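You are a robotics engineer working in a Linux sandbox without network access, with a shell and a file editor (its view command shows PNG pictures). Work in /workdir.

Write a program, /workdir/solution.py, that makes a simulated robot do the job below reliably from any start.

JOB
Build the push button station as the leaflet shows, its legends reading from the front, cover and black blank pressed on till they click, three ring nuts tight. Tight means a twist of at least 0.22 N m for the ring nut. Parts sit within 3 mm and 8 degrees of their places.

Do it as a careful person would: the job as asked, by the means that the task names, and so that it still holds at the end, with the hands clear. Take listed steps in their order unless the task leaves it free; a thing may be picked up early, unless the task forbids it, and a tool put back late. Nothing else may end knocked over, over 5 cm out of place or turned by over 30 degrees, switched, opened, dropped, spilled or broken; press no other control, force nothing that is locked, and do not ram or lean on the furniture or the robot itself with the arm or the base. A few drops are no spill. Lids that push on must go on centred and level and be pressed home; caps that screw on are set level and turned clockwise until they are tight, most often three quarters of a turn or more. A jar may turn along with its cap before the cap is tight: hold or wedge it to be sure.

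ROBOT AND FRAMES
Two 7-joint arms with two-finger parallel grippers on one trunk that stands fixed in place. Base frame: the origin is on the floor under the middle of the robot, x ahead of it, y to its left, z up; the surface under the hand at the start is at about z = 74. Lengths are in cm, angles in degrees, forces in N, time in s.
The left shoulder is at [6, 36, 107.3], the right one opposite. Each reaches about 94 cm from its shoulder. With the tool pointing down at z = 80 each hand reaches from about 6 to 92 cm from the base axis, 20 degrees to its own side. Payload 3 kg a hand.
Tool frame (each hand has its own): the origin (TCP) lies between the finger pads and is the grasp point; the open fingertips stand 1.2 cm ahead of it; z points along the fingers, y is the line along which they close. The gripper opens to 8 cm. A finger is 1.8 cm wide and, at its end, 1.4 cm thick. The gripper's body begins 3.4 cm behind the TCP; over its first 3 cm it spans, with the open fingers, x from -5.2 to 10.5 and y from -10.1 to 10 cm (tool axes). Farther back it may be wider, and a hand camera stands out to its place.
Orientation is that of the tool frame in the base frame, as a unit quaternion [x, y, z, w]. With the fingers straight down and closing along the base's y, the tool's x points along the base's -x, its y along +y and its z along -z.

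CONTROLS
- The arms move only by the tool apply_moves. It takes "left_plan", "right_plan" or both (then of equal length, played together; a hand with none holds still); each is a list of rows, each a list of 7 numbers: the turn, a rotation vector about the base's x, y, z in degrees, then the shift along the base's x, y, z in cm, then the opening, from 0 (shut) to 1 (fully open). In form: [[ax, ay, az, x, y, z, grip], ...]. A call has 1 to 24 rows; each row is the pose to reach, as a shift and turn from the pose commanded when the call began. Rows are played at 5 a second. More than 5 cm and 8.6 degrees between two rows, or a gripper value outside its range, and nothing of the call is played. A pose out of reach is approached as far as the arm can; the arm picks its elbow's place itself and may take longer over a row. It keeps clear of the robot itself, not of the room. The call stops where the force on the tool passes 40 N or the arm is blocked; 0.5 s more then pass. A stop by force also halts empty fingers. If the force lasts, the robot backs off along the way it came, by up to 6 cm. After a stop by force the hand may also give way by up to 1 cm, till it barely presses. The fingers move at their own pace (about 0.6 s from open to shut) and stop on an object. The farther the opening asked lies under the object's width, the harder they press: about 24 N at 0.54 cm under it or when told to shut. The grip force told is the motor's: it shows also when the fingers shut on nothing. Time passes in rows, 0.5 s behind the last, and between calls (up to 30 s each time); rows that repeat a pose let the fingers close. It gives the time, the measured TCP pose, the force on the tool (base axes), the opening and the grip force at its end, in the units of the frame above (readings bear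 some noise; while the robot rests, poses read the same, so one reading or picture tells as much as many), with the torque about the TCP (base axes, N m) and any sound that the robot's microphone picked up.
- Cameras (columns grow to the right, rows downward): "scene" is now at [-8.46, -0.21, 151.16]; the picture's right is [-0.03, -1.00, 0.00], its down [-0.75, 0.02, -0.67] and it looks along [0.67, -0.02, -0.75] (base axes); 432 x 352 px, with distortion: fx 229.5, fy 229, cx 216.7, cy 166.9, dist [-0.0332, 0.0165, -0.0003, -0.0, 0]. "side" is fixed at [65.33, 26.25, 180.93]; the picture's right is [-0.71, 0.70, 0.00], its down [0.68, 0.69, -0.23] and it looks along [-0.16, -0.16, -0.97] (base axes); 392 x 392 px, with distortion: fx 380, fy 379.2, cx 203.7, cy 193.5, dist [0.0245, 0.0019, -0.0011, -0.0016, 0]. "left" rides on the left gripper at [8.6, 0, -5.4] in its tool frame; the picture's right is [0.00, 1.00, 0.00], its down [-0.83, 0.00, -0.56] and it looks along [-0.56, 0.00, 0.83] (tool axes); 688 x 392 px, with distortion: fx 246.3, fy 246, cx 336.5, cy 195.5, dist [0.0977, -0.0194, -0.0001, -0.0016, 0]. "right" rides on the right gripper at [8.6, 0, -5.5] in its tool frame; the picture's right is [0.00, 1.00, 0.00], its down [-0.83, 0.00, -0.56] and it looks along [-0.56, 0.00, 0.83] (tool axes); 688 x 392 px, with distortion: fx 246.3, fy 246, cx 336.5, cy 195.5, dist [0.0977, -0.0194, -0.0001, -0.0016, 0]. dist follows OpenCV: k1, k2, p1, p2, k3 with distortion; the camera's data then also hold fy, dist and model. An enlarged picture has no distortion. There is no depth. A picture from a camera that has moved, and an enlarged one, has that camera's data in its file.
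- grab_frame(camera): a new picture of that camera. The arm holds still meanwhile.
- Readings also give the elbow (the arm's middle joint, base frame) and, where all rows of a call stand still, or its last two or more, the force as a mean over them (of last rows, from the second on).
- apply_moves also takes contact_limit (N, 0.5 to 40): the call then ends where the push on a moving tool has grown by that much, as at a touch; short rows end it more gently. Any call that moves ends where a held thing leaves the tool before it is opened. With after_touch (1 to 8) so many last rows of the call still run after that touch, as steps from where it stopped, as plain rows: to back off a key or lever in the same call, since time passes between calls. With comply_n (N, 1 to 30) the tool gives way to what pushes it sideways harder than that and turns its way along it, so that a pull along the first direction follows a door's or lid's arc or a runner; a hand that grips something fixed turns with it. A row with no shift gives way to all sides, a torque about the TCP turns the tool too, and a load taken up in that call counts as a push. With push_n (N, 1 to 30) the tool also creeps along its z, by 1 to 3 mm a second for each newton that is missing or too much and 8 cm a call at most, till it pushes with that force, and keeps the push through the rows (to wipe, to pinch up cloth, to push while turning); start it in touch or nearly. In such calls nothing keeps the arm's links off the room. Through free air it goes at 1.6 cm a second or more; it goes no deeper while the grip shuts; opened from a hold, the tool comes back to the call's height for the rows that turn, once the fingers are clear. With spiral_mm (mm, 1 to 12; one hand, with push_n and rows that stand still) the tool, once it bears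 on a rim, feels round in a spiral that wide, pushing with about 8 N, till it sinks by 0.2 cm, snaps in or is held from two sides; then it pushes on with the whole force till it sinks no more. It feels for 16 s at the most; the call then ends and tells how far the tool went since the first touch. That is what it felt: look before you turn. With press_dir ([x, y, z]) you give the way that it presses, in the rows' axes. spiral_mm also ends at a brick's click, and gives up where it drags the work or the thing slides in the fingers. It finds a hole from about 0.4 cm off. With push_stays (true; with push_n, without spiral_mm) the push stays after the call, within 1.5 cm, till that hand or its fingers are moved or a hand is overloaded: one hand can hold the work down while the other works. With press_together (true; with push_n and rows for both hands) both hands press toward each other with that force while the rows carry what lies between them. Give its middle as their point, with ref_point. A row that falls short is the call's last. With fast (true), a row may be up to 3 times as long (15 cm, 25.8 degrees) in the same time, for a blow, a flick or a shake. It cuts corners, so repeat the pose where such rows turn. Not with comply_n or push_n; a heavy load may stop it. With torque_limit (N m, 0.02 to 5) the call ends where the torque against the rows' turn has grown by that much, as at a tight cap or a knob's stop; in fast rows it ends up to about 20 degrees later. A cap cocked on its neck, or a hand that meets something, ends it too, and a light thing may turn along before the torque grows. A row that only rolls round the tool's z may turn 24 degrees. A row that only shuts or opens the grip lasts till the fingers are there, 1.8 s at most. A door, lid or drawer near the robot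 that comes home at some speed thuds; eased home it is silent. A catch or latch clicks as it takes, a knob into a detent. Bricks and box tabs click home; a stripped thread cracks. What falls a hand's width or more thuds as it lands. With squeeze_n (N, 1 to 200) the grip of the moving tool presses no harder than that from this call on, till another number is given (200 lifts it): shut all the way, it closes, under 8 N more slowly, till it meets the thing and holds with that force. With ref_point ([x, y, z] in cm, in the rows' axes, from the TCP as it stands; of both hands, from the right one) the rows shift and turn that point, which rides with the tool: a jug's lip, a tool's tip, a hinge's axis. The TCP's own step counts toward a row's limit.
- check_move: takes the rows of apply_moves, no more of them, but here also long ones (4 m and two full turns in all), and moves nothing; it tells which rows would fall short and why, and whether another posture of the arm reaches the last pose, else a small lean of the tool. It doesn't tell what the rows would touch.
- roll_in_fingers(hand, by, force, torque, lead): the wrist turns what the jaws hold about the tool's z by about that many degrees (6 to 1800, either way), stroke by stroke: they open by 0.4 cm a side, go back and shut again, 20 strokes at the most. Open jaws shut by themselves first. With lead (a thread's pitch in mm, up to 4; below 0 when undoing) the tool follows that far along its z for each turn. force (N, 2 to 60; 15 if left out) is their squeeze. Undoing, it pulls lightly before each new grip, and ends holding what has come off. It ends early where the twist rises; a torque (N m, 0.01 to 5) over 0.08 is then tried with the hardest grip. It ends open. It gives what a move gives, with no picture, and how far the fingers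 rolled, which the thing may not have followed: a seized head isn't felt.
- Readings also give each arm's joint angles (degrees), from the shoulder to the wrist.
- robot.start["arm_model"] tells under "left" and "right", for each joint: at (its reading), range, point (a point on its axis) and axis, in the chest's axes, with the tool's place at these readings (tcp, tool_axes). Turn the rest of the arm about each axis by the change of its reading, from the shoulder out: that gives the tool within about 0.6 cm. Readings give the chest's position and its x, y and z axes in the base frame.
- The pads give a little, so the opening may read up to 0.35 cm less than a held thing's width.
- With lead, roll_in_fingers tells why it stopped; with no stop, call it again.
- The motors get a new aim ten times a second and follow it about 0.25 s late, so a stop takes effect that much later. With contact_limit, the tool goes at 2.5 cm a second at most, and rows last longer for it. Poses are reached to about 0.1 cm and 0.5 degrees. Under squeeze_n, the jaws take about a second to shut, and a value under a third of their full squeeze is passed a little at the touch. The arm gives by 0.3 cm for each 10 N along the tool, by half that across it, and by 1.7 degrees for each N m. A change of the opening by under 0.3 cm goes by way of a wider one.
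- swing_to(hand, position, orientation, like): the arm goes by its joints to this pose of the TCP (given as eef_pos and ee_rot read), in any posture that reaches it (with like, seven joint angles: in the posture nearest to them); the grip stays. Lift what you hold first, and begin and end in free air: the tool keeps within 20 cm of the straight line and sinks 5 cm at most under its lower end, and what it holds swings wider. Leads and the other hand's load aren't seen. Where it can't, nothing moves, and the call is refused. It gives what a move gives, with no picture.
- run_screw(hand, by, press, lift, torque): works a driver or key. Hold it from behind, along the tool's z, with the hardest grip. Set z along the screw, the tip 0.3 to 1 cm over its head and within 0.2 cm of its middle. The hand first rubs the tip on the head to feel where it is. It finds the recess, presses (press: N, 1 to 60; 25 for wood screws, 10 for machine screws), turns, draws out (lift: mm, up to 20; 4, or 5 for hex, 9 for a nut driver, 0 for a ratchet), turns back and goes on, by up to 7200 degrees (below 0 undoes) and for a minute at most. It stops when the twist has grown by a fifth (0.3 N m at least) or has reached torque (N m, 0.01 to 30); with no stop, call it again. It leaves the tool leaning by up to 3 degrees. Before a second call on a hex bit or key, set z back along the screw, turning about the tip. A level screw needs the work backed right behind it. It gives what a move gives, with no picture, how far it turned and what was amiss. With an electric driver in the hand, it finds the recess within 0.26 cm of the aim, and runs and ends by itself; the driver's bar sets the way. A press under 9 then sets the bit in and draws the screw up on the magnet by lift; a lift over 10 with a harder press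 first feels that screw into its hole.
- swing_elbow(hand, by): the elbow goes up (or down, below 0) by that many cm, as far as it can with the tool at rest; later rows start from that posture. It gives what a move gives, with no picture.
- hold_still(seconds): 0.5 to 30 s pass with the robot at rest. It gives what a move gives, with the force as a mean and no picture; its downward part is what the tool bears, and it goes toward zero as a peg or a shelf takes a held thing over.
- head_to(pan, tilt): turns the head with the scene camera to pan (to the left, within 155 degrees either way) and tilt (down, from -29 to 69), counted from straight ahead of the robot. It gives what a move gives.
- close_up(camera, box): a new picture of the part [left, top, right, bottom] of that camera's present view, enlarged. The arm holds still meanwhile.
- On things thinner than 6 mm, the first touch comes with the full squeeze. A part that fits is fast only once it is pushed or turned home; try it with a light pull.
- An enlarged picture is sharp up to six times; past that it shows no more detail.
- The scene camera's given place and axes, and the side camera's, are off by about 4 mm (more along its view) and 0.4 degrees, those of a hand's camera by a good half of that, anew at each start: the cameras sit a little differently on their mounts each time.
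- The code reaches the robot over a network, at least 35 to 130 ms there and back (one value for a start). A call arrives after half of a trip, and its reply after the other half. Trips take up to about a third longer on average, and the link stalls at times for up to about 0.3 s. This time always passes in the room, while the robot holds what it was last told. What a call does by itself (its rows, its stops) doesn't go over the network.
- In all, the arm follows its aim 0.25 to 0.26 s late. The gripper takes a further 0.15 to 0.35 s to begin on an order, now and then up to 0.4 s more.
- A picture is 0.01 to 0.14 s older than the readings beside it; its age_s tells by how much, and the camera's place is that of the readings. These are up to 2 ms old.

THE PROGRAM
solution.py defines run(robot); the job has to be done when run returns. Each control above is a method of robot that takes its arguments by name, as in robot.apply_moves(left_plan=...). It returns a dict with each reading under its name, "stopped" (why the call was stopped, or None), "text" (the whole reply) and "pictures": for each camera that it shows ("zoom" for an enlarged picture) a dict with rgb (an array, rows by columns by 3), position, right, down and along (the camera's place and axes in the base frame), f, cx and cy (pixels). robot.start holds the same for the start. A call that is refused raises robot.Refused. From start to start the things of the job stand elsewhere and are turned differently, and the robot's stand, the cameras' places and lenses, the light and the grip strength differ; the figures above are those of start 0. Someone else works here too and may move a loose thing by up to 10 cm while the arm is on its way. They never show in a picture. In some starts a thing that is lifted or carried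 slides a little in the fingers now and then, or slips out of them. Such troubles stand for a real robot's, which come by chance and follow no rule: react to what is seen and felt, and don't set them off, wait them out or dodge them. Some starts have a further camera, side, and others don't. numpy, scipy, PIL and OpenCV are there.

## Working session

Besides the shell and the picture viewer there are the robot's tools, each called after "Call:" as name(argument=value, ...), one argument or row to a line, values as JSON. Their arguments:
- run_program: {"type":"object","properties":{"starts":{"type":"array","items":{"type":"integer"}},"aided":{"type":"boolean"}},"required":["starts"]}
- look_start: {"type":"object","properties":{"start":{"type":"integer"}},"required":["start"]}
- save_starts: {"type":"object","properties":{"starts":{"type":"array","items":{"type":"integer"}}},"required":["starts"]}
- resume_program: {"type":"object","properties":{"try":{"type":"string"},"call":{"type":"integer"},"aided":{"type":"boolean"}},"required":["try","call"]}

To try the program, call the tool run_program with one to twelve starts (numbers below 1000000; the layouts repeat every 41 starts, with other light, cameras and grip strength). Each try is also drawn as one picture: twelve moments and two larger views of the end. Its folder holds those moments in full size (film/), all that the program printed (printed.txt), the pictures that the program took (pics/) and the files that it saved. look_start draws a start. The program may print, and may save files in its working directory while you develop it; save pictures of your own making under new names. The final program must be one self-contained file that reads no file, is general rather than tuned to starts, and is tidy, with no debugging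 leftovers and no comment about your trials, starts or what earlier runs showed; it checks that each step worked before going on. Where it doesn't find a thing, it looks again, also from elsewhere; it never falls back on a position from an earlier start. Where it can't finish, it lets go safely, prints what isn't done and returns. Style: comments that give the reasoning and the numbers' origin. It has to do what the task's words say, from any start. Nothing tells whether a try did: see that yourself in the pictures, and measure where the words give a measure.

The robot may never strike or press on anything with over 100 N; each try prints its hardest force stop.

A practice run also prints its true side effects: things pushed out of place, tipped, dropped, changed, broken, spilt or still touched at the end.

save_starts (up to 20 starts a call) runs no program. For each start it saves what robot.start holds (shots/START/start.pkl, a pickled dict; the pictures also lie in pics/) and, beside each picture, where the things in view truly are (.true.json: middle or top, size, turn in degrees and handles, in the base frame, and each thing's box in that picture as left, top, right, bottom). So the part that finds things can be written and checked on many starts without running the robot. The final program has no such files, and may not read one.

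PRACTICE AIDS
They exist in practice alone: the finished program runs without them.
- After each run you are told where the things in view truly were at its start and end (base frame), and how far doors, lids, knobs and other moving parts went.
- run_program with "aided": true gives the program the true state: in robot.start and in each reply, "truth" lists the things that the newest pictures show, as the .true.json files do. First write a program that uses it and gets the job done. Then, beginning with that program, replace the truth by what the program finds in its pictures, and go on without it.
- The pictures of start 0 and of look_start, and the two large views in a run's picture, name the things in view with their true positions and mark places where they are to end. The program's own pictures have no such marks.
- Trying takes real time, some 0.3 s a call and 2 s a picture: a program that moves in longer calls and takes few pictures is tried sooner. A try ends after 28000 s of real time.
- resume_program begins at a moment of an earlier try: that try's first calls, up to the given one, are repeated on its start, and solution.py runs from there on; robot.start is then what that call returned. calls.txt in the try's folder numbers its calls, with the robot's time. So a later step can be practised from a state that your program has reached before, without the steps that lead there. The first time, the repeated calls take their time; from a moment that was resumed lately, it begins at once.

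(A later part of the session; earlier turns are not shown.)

```bash
cd /workdir; cat src/d_vision.py src/e_find.py
```

```text
# ---------------------------------------------------------------- pictures

PLAN = np.stack(np.meshgrid(np.arange(16, 100, 0.5), np.arange(-72, 56, 0.5), indexing='ij'), -1)     # the bench from above


def on_plan(image, points):
    """The values of a map laid out like PLAN at these points."""
    cells = np.clip((points[..., :2] - PLAN[0, 0]) * 2 + 0.5, 0, np.array(image.shape) - 1).astype(int)
    return image[cells[..., 0], cells[..., 1]]


class View:
    """An enlarged (hence undistorted) picture and the pose of the camera that took it."""

    def __init__(self, picture, correction=np.eye(4)):
        self.rgb, self.f = np.asarray(picture['rgb']), picture['f']
        self.centre = np.array([picture['cx'], picture['cy']])
        self.given = camera_pose(picture)
        self.camera = self.given @ correction
        # The root evens out the contrast of edges in shadow and in light.
        self.tone = cv2.GaussianBlur(np.sqrt(self.rgb.astype(np.float32)), (0, 0), 0.8)
        self.blockers = []          # (shape, pose) of what may stand in the way

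    def pixels(self, local):
        return self.centre + self.f * local[..., :2] / np.maximum(local[..., 2:], 1e-3)

    def project(self, points):
        return self.pixels(apply(inv(self.camera), points))

    def inside(self, uv, margin=0):
        return ((uv >= margin) & (uv <= np.array(self.rgb.shape[1::-1]) - 1 - margin)).all(-1)

    def on_level(self, uv, z):
        """Where the rays through these pixels meet the height z."""
        uv = np.asarray(uv, float)
        rays = np.concatenate([(uv - self.centre) / self.f, np.ones(uv.shape[:-1] + (1,))], -1) @ self.camera[:3, :3].T
        return self.camera[:3, 3] + rays * (z - self.camera[2, 3]) / np.minimum(rays[..., 2:], -1e-3)

    def plan(self, image, z):
        """A map of this picture as seen from above, were all that it shows at the height z."""
        uv = self.project(np.dstack([PLAN, np.full(PLAN.shape[:2], z)]))
        return sample(image, uv) * self.inside(uv)

    def covered(self, things):
        """The pixels that these (shape, pose) take up."""
        mask = np.zeros(self.rgb.shape[:2], np.uint8)
        for shape, T in things:
            for prism in shape.prisms:
                corners = apply(inv(self.camera) @ T, [(*xy, z) for xy in prism.outline for z in (prism.z0, prism.z1)])
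                if corners[:, 2].min() > 1:
                    cv2.fillConvexPoly(mask, cv2.convexHull(np.round(self.pixels(corners)).astype(np.int32)), 1)
        return cv2.dilate(mask, np.ones((3, 3))) > 0

    def hidden(self, points):
        rays = unit(self.camera[:3, 3] - points)
        hidden = np.zeros(len(points), bool)
        for shape, T in self.blockers:
            hidden |= shape.hides(apply(inv(T), points), rays @ T[:3, :3])
        return hidden

    @cached_property
    def paints(self):
        return paint_maps(self)

    @cached_property
    def bench(self):
        """1 within the outline of the table top."""
        grid = np.moveaxis(np.indices(self.rgb.shape[:2])[::-1], 0, -1)
        ground = (self.paints['ground'] > 0.5) & in_bounds(self.on_level(grid, TABLE))
        ground = cv2.morphologyEx(ground.astype(np.uint8), cv2.MORPH_OPEN, np.ones((7, 7)))
        labels, _ = ndimage.label(ground)
        sizes = np.bincount(labels.ravel(), ground.ravel())
        mask = np.zeros(ground.shape, np.float32)
        if ground.any():
            cv2.fillConvexPoly(mask, cv2.convexHull(grid[(sizes > 0.05 * sizes.max())[labels]].astype(np.int32)), 1)
        return mask


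def in_bounds(points):
    """Whether points lie on the part of the bench that the arms can work on."""
    return ((points[..., :2] > (20, -68)) & (points[..., :2] < (92, 52))).all(-1)


def camera_pose(picture):
    T = pose(picture['position'])
    T[:3, :3] = Rotation.from_matrix(np.c_[picture['right'], picture['down'], picture['along']]).as_matrix()
    return T


def sample(image, uv):
    uv = uv.astype(np.float32)
    return cv2.remap(image, uv[..., 0], uv[..., 1], cv2.INTER_LINEAR, borderMode=cv2.BORDER_REPLICATE)


def paint_maps(view):
    """For each paint, how much each pixel looks like it (0 to 1).

    Hue is log(R/G), log(B/G). Hue and brightness are counted from those of the
    kit board, found anew in each picture, so cast and exposure drop out.
    """
    logs = np.log(cv2.GaussianBlur(view.rgb.astype(np.float32), (0, 0), 0.7) + 6)
    hue, light = logs[..., ::2] - logs[..., 1:2], logs.mean(-1)
    grid = np.moveaxis(np.indices(light.shape)[::-1, ::4, ::4], 0, -1)
    usable = in_bounds(view.on_level(grid, TABLE)) & ((view.rgb.max(-1) < 248) & (light > 4))[::4, ::4]
    hues, lights = hue[::4, ::4][usable], light[::4, ::4][usable]
    # Board and table vote for the board's hue; casts stay within about 0.06 of the usual one.
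    votes = np.r_[hues, hues - (0.30, -0.14)] - (-0.18, -0.135)
    bins = np.arange(-0.2, 0.21, 0.01)
    middles = np.stack(np.meshgrid(bins[1:] - 0.005, bins[1:] - 0.005, indexing='ij'), -1)
    tally = ndimage.gaussian_filter(np.histogram2d(*votes.T, (bins, bins))[0], 2) + 1e-6
    best = middles.reshape(-1, 2)[(tally * np.exp(-(middles ** 2).sum(-1) / 2 / 0.06 ** 2)).argmax()]
    voters = np.r_[lights, lights - 0.12][norm(votes - best, axis=1) < 0.05]
    r, b = np.moveaxis(hue - best - (-0.18, -0.135), -1, 0)
    light = light - (np.median(voters) if len(voters) else 5.0)
    # A nut mirrors the board, and shows only as darker or lighter than the 7 cm around it.
    window = min(int(view.f * 3.5 / (1.3 * (view.camera[2, 3] - TABLE))), 120) * 2 + 1
    around = cv2.medianBlur(np.clip(light * 60 + 150, 0, 255).astype(np.uint8), window) / 60 - 2.5

    def above(x, limit, soft):
        return np.clip((x - limit) / soft + 0.5, 0, 1).astype(np.float32)

    def near(hue_r, hue_b, reach):
        return above(-np.hypot(r - hue_r, b - hue_b), -reach, 0.06)

    grey, black = near(0.17, 0.09, 0.125), above(-light, 0.75, 0.3)
    maps = {'board': near(0, 0, 0.075) * (1 - black), 'wood': near(0.32, -0.16, 0.12) * (1 - black),
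            'red': above(r, 0.55, 0.2) * above(b, -0.2, 0.15), 'green': above(-r - b, 0.27, 0.15),
            'gold': cv2.dilate(above(-b, 0.36, 0.15) * above(r, 0.1, 0.1), np.ones((5, 5))),
            'blue': above(b - r, 0.09, 0.08) * above(b, 0.04, 0.06) * above(-light, 0.0, 0.3),
            'white': grey * above(light, -0.3, 0.4), 'black': black * near(0.3, -0.05, 0.38),
            'metal': near(0.13, 0.06, 0.105) * above(light, -1.2, 0.4)}
    shaded = above(abs(around - light), 0.15, 0.15)
    maps['ground'] = np.maximum(maps['board'], maps['wood'])
    maps['mirror'] = np.maximum(shaded * near(0.1, 0, 0.22) * above(light, -1.3, 0.3), maps['metal'])
    maps['print'] = 1 - maps['ground']
    maps['bare'] = maps['ground'] * (1 - shaded)
    return maps


# ---------------------------------------------------------------- measuring by edges

def visible_edges(shape, T, view):
    """The edge points of the shape at T that the view can show, and their directions."""
    eye = apply(inv(T), view.camera[:3, 3])
    rays = unit(eye - shape.edges[:, :3])
    # A smooth side shows an edge only where it turns away from the eye.
    rows = shape.edges[(rays * shape.edges[:, 6:9]).sum(1) * (rays * shape.edges[:, 9:]).sum(1) <= 0]
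    rows = rows[view.inside(view.project(apply(T, rows[:, :3])), 4)]
    rows = rows[~shape.hides(rows[:, :3], unit(eye - rows[:, :3]))]
    return rows[~view.hidden(apply(T, rows[:, :3])), :6]


def edge_peaks(view, uv, across, reach):
    """Edges met on a line across each point: their offsets (px) and strengths (0 to 1)."""
    steps = np.arange(-reach - 2, reach + 3)
    line = uv[:, None] + steps[:, None] * across[:, None]
    along = across[:, None, ::-1] * (1, -1)
    profile = sum(sample(view.tone, line + k * along) for k in (-2, 0, 2)) / 3
    slope = norm(profile[:, 2:] - profile[:, :-2], axis=-1) * view.inside(line[:, 1:-1], 2)
    left, mid, right = slope[:, :-2], slope[:, 1:-1], slope[:, 2:]
    offsets = steps[2:-2] + np.clip((right - left) / np.maximum(2 * (2 * mid - left - right), 1e-6), -0.5, 0.5)
    return offsets, ((mid > left) & (mid >= right)) * mid ** 2 / (mid ** 2 + 0.6 ** 2)


def align(shape, views, places, spread, rounds=((150, 1.0), (30, 0.3), (1, 0.1))):
    """Lays the shape's edges on those in the views; gives the best x and the share of edges met.

    places(x, view) gives the poses of the shape and of the camera; x is 0 with
    standard deviations `spread` beforehand. An edge easily settles on its
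    neighbour, so each round descends from many starts and keeps the best.
    """
    rng = np.random.default_rng(0)
    spread = np.asarray(spread, float)
    free = np.eye(len(spread)) * spread
    best, quality = np.zeros(len(spread)), 0.0      # in units of the spread

    def seen(u, view, points):
        T, camera = places(u * spread, view)
        return view.pixels(apply(inv(camera) @ T, points))

    for starts, scatter in rounds:
        lines = []
        for view in views:
            rows = visible_edges(shape, places(best * spread, view)[0], view)
            rows = rows[rng.permutation(len(rows))[:500]]
            uv = seen(best, view, rows[:, :3])
            across = unit(seen(best, view, rows[:, :3] + 0.01 * rows[:, 3:]) - uv)[:, ::-1] * (1, -1)
            rates = np.stack([((seen(best + 0.01 * e, view, rows[:, :3]) - uv) * across).sum(1) * 100
                              for e in np.eye(len(free))], 1)
            if len(rows):
                lines.append((view, uv, across, rates))
        if sum(len(line[1]) for line in lines) < 25:
            return best * spread, 0.0
        J = np.concatenate([line[3] for line in lines])
        reach = int(np.clip(2.5 * scatter * np.median(norm(J, axis=1)) + 4, 6, 70))
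        offsets, strengths = map(np.concatenate, zip(*[edge_peaks(*line[:3], reach) for line in lines]))
        row = np.arange(len(J))
        squares = (J[:, :, None] * J[:, None]).reshape(len(J), -1)
        trust = 150 * len(lines) / len(J)           # neighbouring points don't err independently
        step = rng.normal(size=(starts, len(free))) * scatter
        step[0] = 0
        for width in np.geomspace(max(reach / 7, 1.5), 1.0, 4):
            # For each offset, the edge that pulls hardest on a point there.
            pull, target = np.zeros_like(strengths), np.zeros_like(offsets)
            for k in range(-int(2.5 * width), int(2.5 * width) + 1):
                this = np.roll(strengths, k, 1) * np.exp(-k * k / 2 / width ** 2)
                target, pull = np.where(this > pull, np.roll(offsets, k, 1), target), np.maximum(this, pull)
            for _ in range(4):
                moved = step @ J.T
                column = np.clip(np.round(moved).astype(int) + reach, 0, 2 * reach)
                aim = target[row, column]
                weight = strengths[row, np.clip(np.round(aim).astype(int) + reach, 0, 2 * reach)]
                weight = weight * (pull[row, column] > 0) * np.exp(-(aim - moved) ** 2 / 2 / width ** 2)
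                merit = trust * weight.sum(1) - 0.5 * ((best + step) ** 2).sum(1)
                H = (weight @ squares).reshape(starts, len(free), -1) * trust / width ** 2 + np.eye(len(free))
                step = np.linalg.solve(H, ((weight * aim) @ J * trust / width ** 2 - best)[..., None])[..., 0]
        winner = merit.argmax()
        best, quality = best + step[winner], weight[winner].mean()
    return best * spread, quality


def measure(shape, T, views, spread, axes=np.eye(4)):
    """The shape's pose near T, free by `spread` (3 shifts, 3 turns) in the given axes."""
    start = inv(axes) @ T @ pose(shape.middle)

    def moved(x):
        return axes @ nudged(start, x) @ pose(-shape.middle)

    x, quality = align(shape, views, lambda x, view: (moved(x), view.camera), spread)
    return moved(x), quality


def stitched(wide, tiles):
    """One sharp picture from enlargements taken from the same place; `wide` fills the gaps."""
    f = 680.0
    height, width = np.array(wide['rgb'].shape[:2]) * f / wide['f']
    out = dict(wide, f=f, cx=wide['cx'] * f / wide['f'], cy=wide['cy'] * f / wide['f'])
    rays = (np.moveaxis(np.indices((int(height), int(width)), np.float32)[::-1], 0, -1) - (out['cx'], out['cy'])) / f
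    total, weights = 0, 0
    for picture in [wide] + tiles:
        uv = rays * picture['f'] + (picture['cx'], picture['cy'])
        margin = np.minimum(uv, np.array(picture['rgb'].shape[1::-1]) - 1 - uv).min(-1)
        weight = 0.01 if picture is wide else np.clip(margin, 0, 15)[..., None]
        total, weights = total + weight * sample(picture['rgb'], uv), weights + weight
    return dict(out, rgb=(total / weights).astype(np.uint8))


# ---------------------------------------------------------------- finding by colour

DIRECTIONS = unit(np.random.default_rng(1).normal(size=(400, 3)))


class Finder:
    """Finds a shape by how well its paints, and the bench around it, match a picture.

    leans: the angles about its y at which it may rest; stand: the height of its rails.
    """

    def __init__(self, shape, leans=(0,), headings=180, stand=0.0, rim='ground'):
        self.shape, self.leans, self.stand = shape, np.array(leans, float), stand
        self.headings = headings
        skin, paint = shape.skin, shape.paint
        if rim:
            # A strip of bench round the part and in its holes tells it from larger things.
            rest = pose(turn=(0, leans[0], 0))
            corners = apply(rest, shape.corners)
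            step = 0.3 + shape.radius / 20
            axes = [np.arange(low - 3 * step, high + 3 * step, step) for low, high in zip(corners.min(0), corners.max(0))]
            bench = apply(inv(rest), np.stack(np.meshgrid(*axes[:2], corners[:, 2].min()), -1).reshape(-1, 3))
            away = shape.distance(bench + rest[2, :3] * shape.middle[2] * 1.5)
            bench = bench[(away > 0.5 * step) & (away < 2 * step)]
            skin = np.r_[skin, np.c_[bench, np.tile((*rest[2, :3], step ** 2), (len(bench), 1))]]
            paint = np.r_[paint, [rim] * len(bench)]
        # The area that each point shows from each direction, nothing where the part hides it.
        shown = np.maximum(DIRECTIONS @ skin[:, 3:6].T, 0) * skin[:, 6]
        way, point = np.nonzero(shown)
        shown[way, point] *= ~shape.hides(skin[point, :3], DIRECTIONS[way])
        used = shown.any(0)
        self.points, self.shown = skin[used, :3], shown[:, used]
        self.names, self.paint = np.unique(paint[used], return_inverse=True)
        say = np.sqrt(np.bincount(self.paint, self.shown.sum(0)))
        self.say = say / say.sum()                  # a small paint, like the gland's brass, still counts

    def poses(self, rows, level):
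        """Rows of x, y (of the middle), heading and lean, as poses resting on the bench."""
        T = spin(rows[:, 2]) @ pose(turn=np.outer(rows[:, 3], (0, 1, 0)))
        low = (self.shape.corners @ T[:, 2, :3].T).min(0)
        middle = T[:, :3, :3] @ self.shape.middle
        return at(T, np.c_[rows[:, :2] - middle[:, :2], level + self.stand - low])

    def weigh(self, T, view, maps):
        """For a stack of poses, each point's area and how well its paint matches."""
        local = inv(view.camera) @ T
        eye = inv(local)[:, :3, 3] - self.shape.middle
        uv = view.pixels(apply(local, self.points))
        u, v = np.moveaxis(np.clip(np.round(uv), 0, np.array(maps.shape[:0:-1]) - 1).astype(int), -1, 0)
        return self.shown[(eye @ DIRECTIONS.T).argmax(1)], np.where(view.inside(uv), maps[self.paint, v, u], 0.4)

    def maps(self, view, known=()):
        """The paint maps, where what is known already counts neither for nor against."""
        maps = np.stack([view.paints[name] for name in self.names])
        for shape, T in known:
            mask = view.covered([(shape, T)])
            for k, name in enumerate(self.names):
                if name in shape.paint or name in ('metal', 'mirror', 'black', 'white', 'print'):
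                    maps[k][mask] = np.minimum(maps[k][mask], 0.3)
                elif name in ('ground', 'bare'):
                    maps[k][mask] = 0.5
        return maps

    def match(self, T, view, maps=None):
        """How well the paints match at T: a geometric mean, so that none may be missing."""
        area, fit = (a[0] for a in self.weigh(T[None], view, self.maps(view) if maps is None else maps))
        shares = np.bincount(self.paint, area * fit) / (np.bincount(self.paint, area) + 0.3)
        return np.prod((shares + 0.005) ** self.say)

    def search(self, view, known=(), near=None, within=None, tries=5):
        """The likeliest poses in the view, best first, each with its match."""
        rng = np.random.default_rng(0)
        maps = self.maps(view, known)
        # Seeds are the places on the bench around which all the paints are present.
        height = self.poses(np.array([[0, 0, 0, self.leans[0]]]), BOARD)[0, 2] @ (*self.shape.middle, 1)
        blur = min(self.shape.radius * 0.8, 11)
        heat = np.prod([ndimage.gaussian_filter((view.plan(m * view.bench, height) > 0.5) * 1.0, blur)
                        for m in maps[self.say > 0.15]], axis=0)
        heat *= ndimage.gaussian_filter(view.plan(view.paints['ground'], height), self.shape.radius + 5) > 0.22
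        heat *= view.plan(view.bench, TABLE) > 0.5
        heat *= in_bounds(PLAN) if near is None else norm(PLAN - near[:2], axis=-1) < within
        peaks = np.argwhere((heat == ndimage.maximum_filter(heat, 7)) & (heat > 0.03 * heat.max()))
        board, wood = (ndimage.gaussian_filter(view.plan(view.paints[name], BOARD), 3) for name in ('board', 'wood'))

        def placed(rows):
            return self.poses(rows, np.where(on_plan(board > wood, rows), BOARD, TABLE))

        wander = np.array([0.3, 0.3, 0, 0]) * self.shape.radius + (0, 0, 20, np.ptp(self.leans) / 6)

        def best_of(rows, keep):
            rows[:, 3] = np.clip(rows[:, 3], self.leans.min(), self.leans.max())
            area, fit = self.weigh(placed(rows), view, maps)
            merit = (area * (2 * fit - 1)).sum(1)
            return rows[np.argsort(-merit)[:keep]], merit.max()

        def scattered(peak, n):
            return np.c_[PLAN[tuple(peak)] + rng.normal(size=(n, 2)) * wander[:2],
                         rng.uniform(-1, 1, n) * self.headings, rng.choice(self.leans, n)]

        peaks = sorted(peaks, key=lambda p: -heat[tuple(p)])[:40]
        if len(peaks) > tries:
            peaks = peaks[:2] + sorted(peaks[2:], key=lambda p: -best_of(scattered(p, 200), 1)[1])[:tries - 2]
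        found = []
        for peak in peaks:
            best = best_of(scattered(peak, 900), 60)[0]
            for k, keep in enumerate((30, 15, 8, 4, 2, 1), 1):
                others = best[rng.integers(len(best), size=300)] + rng.normal(size=(300, 4)) * wander * 0.62 ** k
                best = best_of(np.r_[best, others], keep)[0]
            T = placed(best)[0]
            found.append((self.match(T, view, maps), T))
        return sorted(found, key=lambda f: -f[0])


@lru_cache(None)
def finder(shape):
    settings = {'operator': dict(leans=(0, 0, 0, 20, 40, 60, 89, 89, 89), rim=None),
                'leaflet': dict(leans=(-63,), headings=40), 'nut': dict(rim='bare')}
    return Finder(shape, stand=RAILS.get(shape.kind, 0), **settings.get(shape.kind, {}))


def sight(shape, view, known=(), last=None, tries=5):
    """Finds by colour, then checks and refines by edges; gives (score, pose), best first.

    With the pose in which it was last seen, it is looked for there and as far around as it may have been moved.
    """
    kind, search = shape.kind, finder(shape)
    maps = search.maps(view, known)
    candidates = search.search(view, known, None if last is None else apply(last, shape.middle), 14, tries)
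    # Colour alone hardly tells these parts from themselves turned about.
    turns = {'box': (0, 180), 'cover': (0, 180), 'plate': (0, 90, 180, 270), 'nut': (0, 22.5)}.get(kind, (0,))
    spread = {'operator': (0.3, 0.3, 0.3, 7, 7, 7), 'cover': (0.4, 0.4, 0.4, 2, 2, 1.5), 'box': (0.4, 0.4, 0.01, 0.01, 0.01, 1.5),
              'leaflet': (1, 1, 0.01, 0.5, 0.5, 2)}.get(kind, (0.3, 0.3, 0.25, 0.5, 0.5, 8))
    starts = [] if last is None else [last]
    for k, (match, T) in enumerate(candidates):
        twin = any(norm(apply(T, shape.middle) - apply(other, shape.middle)) < 0.7 for _, other in candidates[:k])
        if match > max(0.3, 0.65 * candidates[0][0]) and not twin:
            starts.append(T)

    def scored(T):
        T, quality = measure(shape, T, [view], spread)
        # Where the gland is hidden, the box is taken to stand with its front to the robot.
        return search.match(T, view, maps) * quality * (0.6 if kind == 'box' and T[0, 0] < 0 else 1), T

    return sorted((max((scored(T @ spin(turn)) for turn in turns), key=lambda f: f[0]) for T in starts), key=lambda f: -f[0])
```

```bash
cd /workdir; cat src/f_arm.py src/g_cell.py
```

```text
# ---------------------------------------------------------------- arms

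class Setback(Exception):
    """A step did not work out: the hand is freed, and the part is looked for and tried again."""


def yaw_and_lean(T):
    """A tool's orientation as a turn about the vertical and the lean (a rotation vector) after it."""
    lean = unit(np.cross((0, 0, -1), T[..., :3, 2])) * tilt(T @ DOWN)[..., None]
    return heading(pose(turn=-lean) @ T @ DOWN), lean


def backed(T, by):
    """The tool's pose drawn back along its fingers."""
    return T @ pose((0, 0, -by))


class Arm:
    def __init__(self, robot, side, sounds):
        self.robot, self.side, self.reading = robot, side, robot.start
        self.sign = 1 if side == 'left' else -1
        self.shoulder = np.add(robot.start['chest position'], robot.start['arm_model'][side]['point'][0])
        self.rest = at(DOWN, self.shoulder + (23, 27 * self.sign, -2))      # out of the head camera's view
        self.opening = 8.0
        self.held, self.in_hand = None, None        # the part's name, and its pose in the tool frame
        self.span = 0.0                             # the opening at which it was gripped
        self.lost = {}                              # parts that slipped out, and where
        self.sounds = sounds
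        self.lens = robot.start['pictures'][side]
        self.mount = inv(self.tool) @ camera_pose(self.lens)
        self.correction = np.eye(4)                 # how the camera really sits on its mount

    @property
    def tool(self):
        return pose(self.reading[self.side + '_eef_pos'],
                    Rotation.from_quat(self.reading[self.side + '_ee_rot']).as_rotvec(degrees=True))

    @property
    def width(self):
        return self.reading[self.side + '_gripper_width']

    @property
    def twist(self):
        return self.reading[self.side + '_ft_torque'][2]

    def wrist(self, T):
        """The middle of the wrist: by the arm's model 20.7 cm behind the TCP, 8.8 cm toward the shoulder."""
        behind = backed(T, 20.7)[..., :3, 3]
        inward = unit((self.shoulder - behind) * (1, 1, 0))
        return behind + 8.8 * (pose(turn=yaw_and_lean(T)[1])[..., :3, :3] @ inward[..., None])[..., 0]

    def mid_yaw(self, T):
        """The yaw at which the last joint is in the middle of its range, 164 degrees from each end."""
        out = backed(T, 20.7)[..., :3, 3] - self.shoulder
        return np.degrees(np.arctan2(out[..., 1], out[..., 0])) - 45 * self.sign

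    def roll(self, T):
        return wrapped(yaw_and_lean(T)[0] - self.mid_yaw(T))

    def effort(self, T):
        """How awkward these poses are. The arm is straight at 71 cm from shoulder to wrist."""
        stretch, roll = norm(self.wrist(T) - self.shoulder, axis=-1), abs(self.roll(T))
        effort = np.maximum(abs(stretch - 47) - 15, 0) / 3 + (roll / 100) ** 3 + tilt(T @ DOWN) / 12
        return np.where((stretch > 70.5) | (stretch < 22) | (roll > 162), np.inf, effort)

    def route(self, *poses, step=4.4, turn=7.6, least=0):
        """Rows from the first pose through the others, turning the way that the last joint can."""
        keys = [np.r_[T[:3, 3], yaw_and_lean(T)[1], self.mid_yaw(T) + self.roll(T)] for T in poses]
        path = []
        for a, b in zip(keys, keys[1:]):
            d = b - a
            rows = int(np.ceil(max(norm(d[:3]) / step, (norm(d[3:6]) + abs(d[6])) / turn, least) - 1e-3))
            path += [pose(k[:3], k[3:6]) @ spin(k[6]) @ DOWN for k in np.linspace(a, b, rows + 1)[1:]]
        return path or [poses[-1]]

    def plan(self, path):
        tool = self.tool
        return {self.side + '_plan': [[*map(float, turn_between(tool, T)), *map(float, T[:3, 3] - tool[:3, 3]),
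                                       self.opening / 8] for T in path]}

    def can_follow(self, *poses):
        rows = self.route(self.tool, *poses, step=60, turn=80)
        try:
            return self.side + ' hand would fall short' not in self.robot.check_move(**self.plan(rows))
        except self.robot.Refused:
            return False

    def take_in(self, reply):
        self.reading = reply
        self.sounds += re.findall('snap|click|pop', str(reply.get('heard')))

    def play(self, path, **options):
        """One call; true if it ran to its end."""
        self.take_in(self.robot.apply_moves(**self.plan(path), **options))
        if self.held and self.width < self.span - 1:
            name, self.held = self.held, None
            self.lost[name] = self.tool @ self.in_hand
            raise Setback(f'the {name} slipped out of the fingers')
        if self.held and self.width < self.span - 0.3:
            # Only an operator gets thinner: its cap comes between the fingers 2.2 cm further on.
            self.span, self.in_hand = self.width, self.in_hand @ pose((0, 0, -2.2))
            raise Setback(f'the {self.held} has slid down in the fingers')
        return not self.reading['stopped']

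    def follow(self, path, **options):
        """Plays the path call by call, as long as the arm keeps up with it."""
        return all(np.less(gap(self.tool, path[k]), (4.95, 8.55)).all() and self.play(path[k:k + 24], **options)
                   for k in range(0, len(path), 24))

    def move(self, *poses, step=4.4, rest=1):
        """A move through free air. Before a picture the arm needs about 4 rows to come to rest."""
        path = self.route(self.tool, *poses, step=step)
        self.follow(path + path[-1:] * rest)
        distance, angle = gap(self.tool, poses[-1])
        if distance > 1.2 or angle > 5:
            raise Setback(f'the {self.side} arm stopped {distance:.1f} cm and {angle:.0f} degrees short')

    def settle(self, goal, within=0.04):
        """Rows count from the pose last commanded, so asking again for what is missing takes up the error."""
        for _ in range(5):
            off = (goal - self.tool)[:3, 3]
            if norm(off * (1, 1, 0.5)) < within and gap(self.tool, goal)[1] < 0.7:
                break
            aim = nudged(self.tool, 0.7 * np.r_[off, turn_between(self.tool, goal)])
            self.play(self.route(self.tool, aim) + [aim])

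    def feel(self, goal, step, limit):
        """Goes toward the goal; gives the distance that is left if it meets something, else 0."""
        if self.follow(self.route(self.tool, goal, step=step), contact_limit=limit):
            return 0.0
        return (goal[:3, 3] - self.tool[:3, 3]) @ self.tool[:3, 2]

    def press(self, force, rows=6, **options):
        self.play([self.tool] * rows, push_n=force, press_dir=[0, 0, -1], **options)

    def screw(self, angle, torque, lead):
        """Turns what is between the fingers clockwise, and ends open; true if the torque was reached."""
        self.held = None
        self.take_in(self.robot.roll_in_fingers(hand=self.side, by=angle, force=15, torque=torque, lead=lead))
        self.opening = self.width
        return 'torque asked for' in str(self.reading['stopped'])

    @property
    def joints(self):
        return np.array(self.reading[self.side + '_joint angles'])

    def unroll(self):
        """Turns the last joint back from near its end, where the pose no longer tells which end that is."""
        if abs(self.joints[6]) > 110:
            self.play([self.tool @ spin(angle * self.sign * np.sign(self.joints[6])) for angle in range(10, 91, 10)])

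    def unwind(self):
        """Swings to the rest pose in a plain posture: rows alone can wind joints up to their ends."""
        x, y, _ = self.rest[:3, 3] - self.shoulder
        bearing = -self.sign * np.degrees(np.arctan2(y, x))
        self.reading = self.robot.swing_to(hand=self.side, position=[float(v) for v in self.rest[:3, 3]],
                                           orientation=[0, 1, 0, 0], like=[bearing, -25, 0, 140, 0, 65, bearing])

    def open(self, opening):
        self.held, self.opening = None, min(opening, 8.0)
        self.play([self.tool])

    def shut(self):
        self.opening = 0.0
        self.play([self.tool])
        self.span = self.width

    def picture(self, points=None):
        """An undistorted picture of the whole view or, enlarged, of the part that holds these points."""
        size = np.array(self.lens['rgb'].shape[1::-1])
        middle, half = size / 2, size / 2
        if points is not None:
            local = apply(inv(self.tool @ self.mount), points)
            uv = (self.lens['cx'], self.lens['cy']) + self.lens['f'] * local[:, :2] / np.maximum(local[:, 2:], 1)
            half = half * np.clip(((np.ptp(uv, axis=0) + 50) / size).max(), 0.3, 1)
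            middle = np.clip((uv.min(0) + uv.max(0)) / 2, half, size - half)
        reply = self.robot.close_up(camera=self.side, box=[float(v) for v in (*(middle - half), *(middle + half))])
        view = View(reply['pictures']['zoom'], self.correction)
        view.tool = view.given @ inv(self.mount)
        view.hand = [(fingers(round(self.width, 1)), view.tool)]
        return view

# ---------------------------------------------------------------- what stands where

SEEN = 0.22         # least score of a sighting, and least share of its edges that a part shows
OVER_ALL = 84.0     # 2 cm over a standing operator, wherever someone may have put it


def best_fit(shape, others, views, likely, spread, axes=np.eye(4)):
    """Measures from the likely pose and spread; the others have to fit clearly better to be believed."""
    narrow = measure(shape, likely[0], views, likely[1], axes)
    wide = max((measure(shape, T, views, spread, axes) for T in others), key=lambda fit: fit[1])
    return wide if wide[1] > 1.1 * narrow[1] else narrow


class Cell:
    """Keeps the places of all things up to date, and the hands clear of them."""

    def __init__(self, robot):
        self.robot = robot
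        self.sounds = []                    # what the catches were heard to do during this step
        self.arms = [Arm(robot, side, self.sounds) for side in ('left', 'right')]
        self.places = {}                    # poses of the leaflet, the box and the loose parts
        self.built = ()                     # names of the parts in their seats
        self.clutter = np.zeros((0, 3))     # points on large things that are no part of the kit
        self.bench, self.vacant = None, None        # plans of the table top and of the bare board
        self.head_error = np.zeros(3)       # by how much the head camera misplaces things

    def seat(self, name):
        return self.places['box'] @ SEATS[name]

    def on_seat(self, name, within):
        """Whether a part that is not yet fastened lies in or just over its seat."""
        if name not in SEATS:
            return False
        off = (self.places[name] - self.seat(name))[:3, 3]
        return norm(off * (1, 1, 0.3)) < within and tilt(self.places[name]) < 25 * within

    def things(self, *but):
        """(shape, pose) of all that is known and in no hand."""
        poses = {**self.places, **{name: self.seat(name) for name in self.built}}
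        return [(SHAPES[name], T) for name, T in poses.items() if name not in (*but, *(arm.held for arm in self.arms))]

    def obstacles(self, *but):
        return np.concatenate([np.zeros((0, 3))] + [apply(T, shape.points) for shape, T in self.things(*but)])

    # ------------------------------------------------------------ keeping clear

    def clearance(self, arm, T, opening, points, floor=BOARD):
        """The least gap between the hand at T and the points or the bench."""
        local = apply(inv(T), points)
        near = np.r_[local[(abs(local - (0, 0, -12)) < (15, 15, 20)).all(1)], [(0, 0, 99)]]
        wrist = arm.wrist(T)
        body = min(HAND.distance(near).min(), HAND.lowest(T) - BOARD,
                   min(norm(points - wrist, axis=1).min(initial=99), wrist[2] - BOARD) - 7)
        tips = fingers(round(opening, 1))
        return min(body - 0.3, tips.distance(near).min(), 5 * (tips.lowest(T) - floor) + 0.3)

    def crowding(self, arm, T, opening, points, floor=BOARD):
        """A price for working at T. The clutter's size is a guess, so it forbids nothing."""
        room = self.clearance(arm, T, opening, points, floor)
        if room < 0.05:
            return np.inf
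        return 4 * max(1.2 - room, 0) + 3 * np.clip(1 - self.clearance(arm, T, opening, self.clutter, 0), 0, 4)

    def room(self, arm, T, points):
        """The least gap that the hand at T, with what it holds, leaves."""
        room = self.clearance(arm, T, max(arm.opening, arm.width), points, 0)
        if arm.held:
            room = min(room, SHAPES[arm.held].distance(apply(inv(T @ arm.in_hand), points)).min(initial=99))
        return room

    def travel(self, arm, goal):
        """Up, across over all that may stand on the bench, and down."""
        if tilt(arm.tool @ DOWN) > 40 > tilt(goal @ DOWN) and not arm.held and norm((goal - arm.tool)[:2, 3]) > 1:
            # The wrist comes out of a steep lean best at the spot where it went into it.
            self.travel(arm, at(spin(yaw_and_lean(arm.tool)[0]) @ DOWN, (*arm.tool[:2, 3], OVER_ALL + 4)))
        start, points = arm.tool, np.r_[self.obstacles(), self.clutter]
        load = [(HAND, np.eye(4)), (fingers(8), np.eye(4))] + ([(SHAPES[arm.held], arm.in_hand)] if arm.held else [])

        def over(T, rise, back):
            low = min(shape.lowest(T @ grip) for shape, grip in load)
            inward = unit((arm.shoulder - T[:3, 3]) * (1, 1, 0))
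            return pose(back * inward + (0, 0, max(OVER_ALL + rise - low, 0))) @ T

        enough, ways = min(2, self.room(arm, start, points), self.room(arm, goal, points)) - 0.1, []
        for rise, back in sorted(((r, b) for r in range(0, 22, 3) for b in (0, 7, 14)), key=sum):
            via = over(start, rise, back), over(goal, rise, back)
            ways.append((min(self.room(arm, T, points) for T in arm.route(start, *via, goal, step=2.5, turn=12)), via))
            if ways[-1][0] > enough:
                break
        arm.move(*max(ways, key=lambda way: way[0])[1], goal, rest=4)

    def carry(self, arm, goal):
        """Takes the held part round things rather than over them, and no higher than it must."""
        shape, start, points = SHAPES[arm.held], arm.tool, np.r_[self.obstacles(), self.clutter]
        if np.less(gap(start, goal), (3, 5)).all() and self.room(arm, start, points) > 1:
            return arm.move(goal, rest=4)
        bends = np.random.default_rng(0).normal(size=(400, 2, 3)) * np.linspace(0, 20, 400)[:, None, None] * (1, 1, 0)

        def bent(bends, rows):
            line = np.array([start] + arm.route(start, goal, step=99, turn=999, least=rows))
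            share = np.linspace(0, 1, len(line))[:, None]
            return pose(3 * share * (1 - share) * np.c_[1 - share, share] @ bends) @ line

        ways = bent(bends, 12)
        foot = apply(ways @ arm.in_hand, shape.points[::len(shape.points) // 12])[..., :2]
        risk = (8 * np.clip(1 - spatial.cKDTree(points[:, :2]).query(foot, distance_upper_bound=4)[0] / 4, 0, 1)
                + 1 * ~on_plan(self.vacant, foot) + 20 * ~on_plan(self.bench, foot)).max(-1)
        steps = norm(np.diff(ways[..., :2, 3], axis=1), axis=-1)
        cost = (steps * (2 + risk[:, 1:] + risk[:, :-1])).sum(1) / 2 + np.minimum(arm.effort(ways), 99).sum(1)
        best = cost.argmin()
        way = bent(bends[best], min(max(steps[best].max() * 3, len(arm.route(start, goal, turn=7)), 2), 21))
        way[:, 2, 3] += BOARD + 2.5 - shape.lowest(way @ arm.in_hand)
        way[[0, -1]] = start, goal
        for T in way:
            while self.room(arm, T, points) < 2 and T[2, 3] < 110:
                T[2, 3] += 0.7
        way[:, 2, 3] = ndimage.maximum_filter1d(way[:, 2, 3], 3)
        if arm.can_follow(*way, goal):
            arm.move(*way, goal, rest=4)
        else:
            self.travel(arm, goal)

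    def park(self, arm):
        if gap(arm.tool, arm.rest)[0] > 5:
            self.travel(arm, arm.rest)
        if abs(arm.joints[[2, 4]]).max() > 45:
            arm.unwind()

    def reaches(self, arm, *poses):
        """Whether the arm can go through these poses. Only one arm is over the bench at a time."""
        self.park(self.arms[arm is self.arms[0]])
        return arm.can_follow(*poses)

    # ------------------------------------------------------------ the head camera

    def head_view(self):
        """The bench, put together from three enlargements, with both arms out of the way."""
        for arm in self.arms:
            self.park(arm)
        self.robot.head_to(pan=-3, tilt=52)
        self.robot.hold_still(seconds=0.5)
        size = np.array(self.robot.start['pictures']['scene']['rgb'].shape[1::-1])

        def enlarged(low, high):
            return self.robot.close_up(camera='scene', box=[float(v) for v in (*low, *high)])['pictures']['zoom']

        wide, tiles = enlarged((0, 0), size), []
        for y in (30, -8, -46):
            uv = View(wide).project([(50, y, BOARD), (50, y - 30, BOARD)])
            half = size / size[0] * norm(uv[1] - uv[0])
            middle = np.clip(uv[0], half, size - half)
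            tiles.append(enlarged(middle - half, middle + half))
        view = View(stitched(wide, tiles))
        view.camera = pose(-self.head_error) @ view.camera
        return view

    def survey(self):
        """Looks for all that has no known place, large things first: what is found masks the rest."""
        view = self.head_view()
        for name in sorted(SHAPES, key=lambda name: -SHAPES[name].radius):
            if name not in (*self.places, *self.built):
                shape = station_shape(self.built) if name == 'box' else SHAPES[name]
                found = sight(shape, view, self.things() if 'box' in self.places else [], tries=7)
                if found and found[0][0] > 0.6 * SEEN:
                    self.places[name] = found[0][1]
        self.bench = ndimage.binary_erosion(view.plan(view.bench, TABLE) > 0.5, iterations=10)
        self.vacant = ndimage.binary_erosion(ndimage.gaussian_filter(view.plan(view.paints['board'], BOARD), 1) > 0.5,
                                             iterations=3)
        # A column over the bench may be filled as far up as the picture shows no bench behind it.
        filled = (1 - view.paints['ground']) * (1 - view.paints['metal']) * (1 - view.paints['white']) > 0.5
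        filled &= ~ndimage.binary_dilation(view.covered(self.things()), iterations=6)
        filled = cv2.morphologyEx(filled.astype(np.uint8), cv2.MORPH_CLOSE, np.ones((5, 5)))
        filled = cv2.morphologyEx(filled, cv2.MORPH_OPEN, np.ones((21, 21))) * view.bench
        levels = np.arange(TABLE + 1, TABLE + 16, 2)
        columns = np.cumprod([view.plan(filled, z) > 0.5 for z in levels], axis=0)[:, ::4, ::4]
        level, i, j = np.nonzero(columns)
        self.clutter = np.c_[PLAN[::4, ::4][i, j], levels[level]]

    # ------------------------------------------------------------ the hand cameras

    def go_and_face(self, arms, point, distance, yaw=0, lean=0):
        """Aims a hand camera at the point, from as near to this yaw and lean as can be; gives the arm."""
        yaws, leans = np.reshape(np.meshgrid(range(-180, 180, 20), (-30, -15, 0, 15, 30)), (2, -1))
        turned = spin(yaws) @ pose(turn=np.outer(leans, (0, 1, 0))) @ DOWN
        wish = abs(wrapped(yaws - yaw)) / 20 + abs(leans - lean) / 6
        options, points = [], self.obstacles()
        for rank, arm in enumerate(arms):
            poses = at(turned, point - turned[:, :3, :3] @ apply(arm.mount, (0, 0, distance)))
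            options += [(cost + 4 * rank, arm, T) for cost, T in zip(wish + arm.effort(poses), poses) if cost < np.inf]
        options = [(cost + self.crowding(arm, backed(T, -1), 8, points), arm, T) for cost, arm, T in cheapest(options, 30)]
        for _, arm, T in cheapest(options, 8):
            if self.reaches(arm, T):
                self.travel(arm, T)
                return arm
        raise Setback(f'no hand can look at {np.round(point)}')

    def handiest(self, *points):
        """The arms, that one first which best reaches all these points."""
        poses = pose(np.array(points) + (0, 0, 4))
        return sorted(self.arms, key=lambda arm: abs(norm(arm.wrist(poses @ DOWN) - arm.shoulder, axis=1) - 44).max()
                      + 3 * (gap(arm.tool, arm.rest)[0] < 5))

    def spot(self, name, view):
        """Looks for a thing in the view, around its last place; true if it is there."""
        shape = station_shape(self.built) if name == 'box' else SHAPES[name]
        point = apply(self.places[name], shape.middle)
        view.blockers = view.hand + self.things(name, *self.built * (name == 'box'))
        found = sight(shape, view, view.blockers, self.places[name])
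        if self.on_seat(name, 1.5):
            T, quality = measure(shape, self.places[name], [view], (0.2, 0.2, 0.2, 3, 3, 3))
            found.append((0.65 * quality, T))
        found.sort(key=lambda f: norm(apply(f[1], shape.middle) - point) / 50 - f[0])
        if found and found[0][0] > SEEN:
            self.places[name] = found[0][1]
        return bool(found) and found[0][0] > SEEN

    def locate(self, name, arms=None):
        """Finds a thing with a hand camera: around its last place, else after a new survey."""
        shape = SHAPES[name]
        for yaw in (0, 70, -70):
            if name not in self.places:
                self.survey()
            if name in self.places:
                point = apply(self.places[name], shape.middle)
                goal = self.places.get('box', self.places[name]) @ SEATS.get(name, np.eye(4))
                arm = self.go_and_face(arms or self.handiest(point, goal[:3, 3]), point, 19 + shape.radius / 2, yaw)
                view = arm.picture()
                if self.spot(name, view):
                    return arm, view
                del self.places[name]
        raise Setback(f'the {name} is not to be seen')

    def see_neighbours(self, name, view):
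        """The head camera's places are too rough for the gaps between the parts, and may be out of date."""
        for other in self.places.keys() & SEATS.keys() - {name}:
            shape, T = SHAPES[other], self.places[other]
            point = apply(T, shape.middle)
            if norm(point - self.places[name][:3, 3]) < 14 and view.inside(view.project([point]), 30).all():
                view.blockers = view.hand + self.things(other)
                T, quality = measure(shape, T, [view], (0.5, 0.5, 0.3, 1, 1, 10))
                if quality > 2 * SEEN:
                    self.places[other] = T
                elif not view.hidden(point[None]).any():
                    self.spot(other, view)

    def calibrate(self, arm):
        """Finds how the camera sits on its mount: the box has to be at one place in all views."""
        views = [self.locate('box', [arm])[1]]
        box = self.places['box']
        for yaw, lean in ((-80, 0), (0, 30), (80, 0)):
            self.go_and_face([arm], apply(box, BOX.middle), 20, yaw, lean)
            views.append(arm.picture(apply(box, BOX.corners)))
            views[-1].blockers = views[-1].hand + self.things('box')

        def places(x, view):
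            return nudged(box, (x[0], x[1], 0, 0, 0, x[2])), view.given @ pose(x[3:6], x[6:])

        # The mount's spread is the one that the robot's description gives.
        x, quality = align(BOX, views, places, (0.3, 0.3, 0.5, 0.25, 0.25, 0.45, 0.3, 0.3, 0.3))
        if quality < 2 * SEEN:
            raise Setback(f'the views of the {arm.side} camera disagree')
        self.places['box'], arm.correction = places(x, views[0])[0], pose(x[3:6], x[6:])

    def see_station(self, view, *blockers):
        """Measures the station anew, as it slides at a touch; false if it is not about where it was."""
        shape = station_shape(self.built)
        view.blockers = view.hand + list(blockers) + self.things('box', *self.built)
        T, quality = measure(shape, self.places['box'], [view], (0.25, 0.25, 0.03, 0.01, 0.01, 1.5))
        if quality > 1.5 * SEEN:
            self.places['box'] = at(T, (*T[:2, 3], BOARD))
        return quality > 1.5 * SEEN


def cheapest(options, count):
    return sorted((option for option in options if option[0] < np.inf), key=lambda option: option[0])[:count]
```

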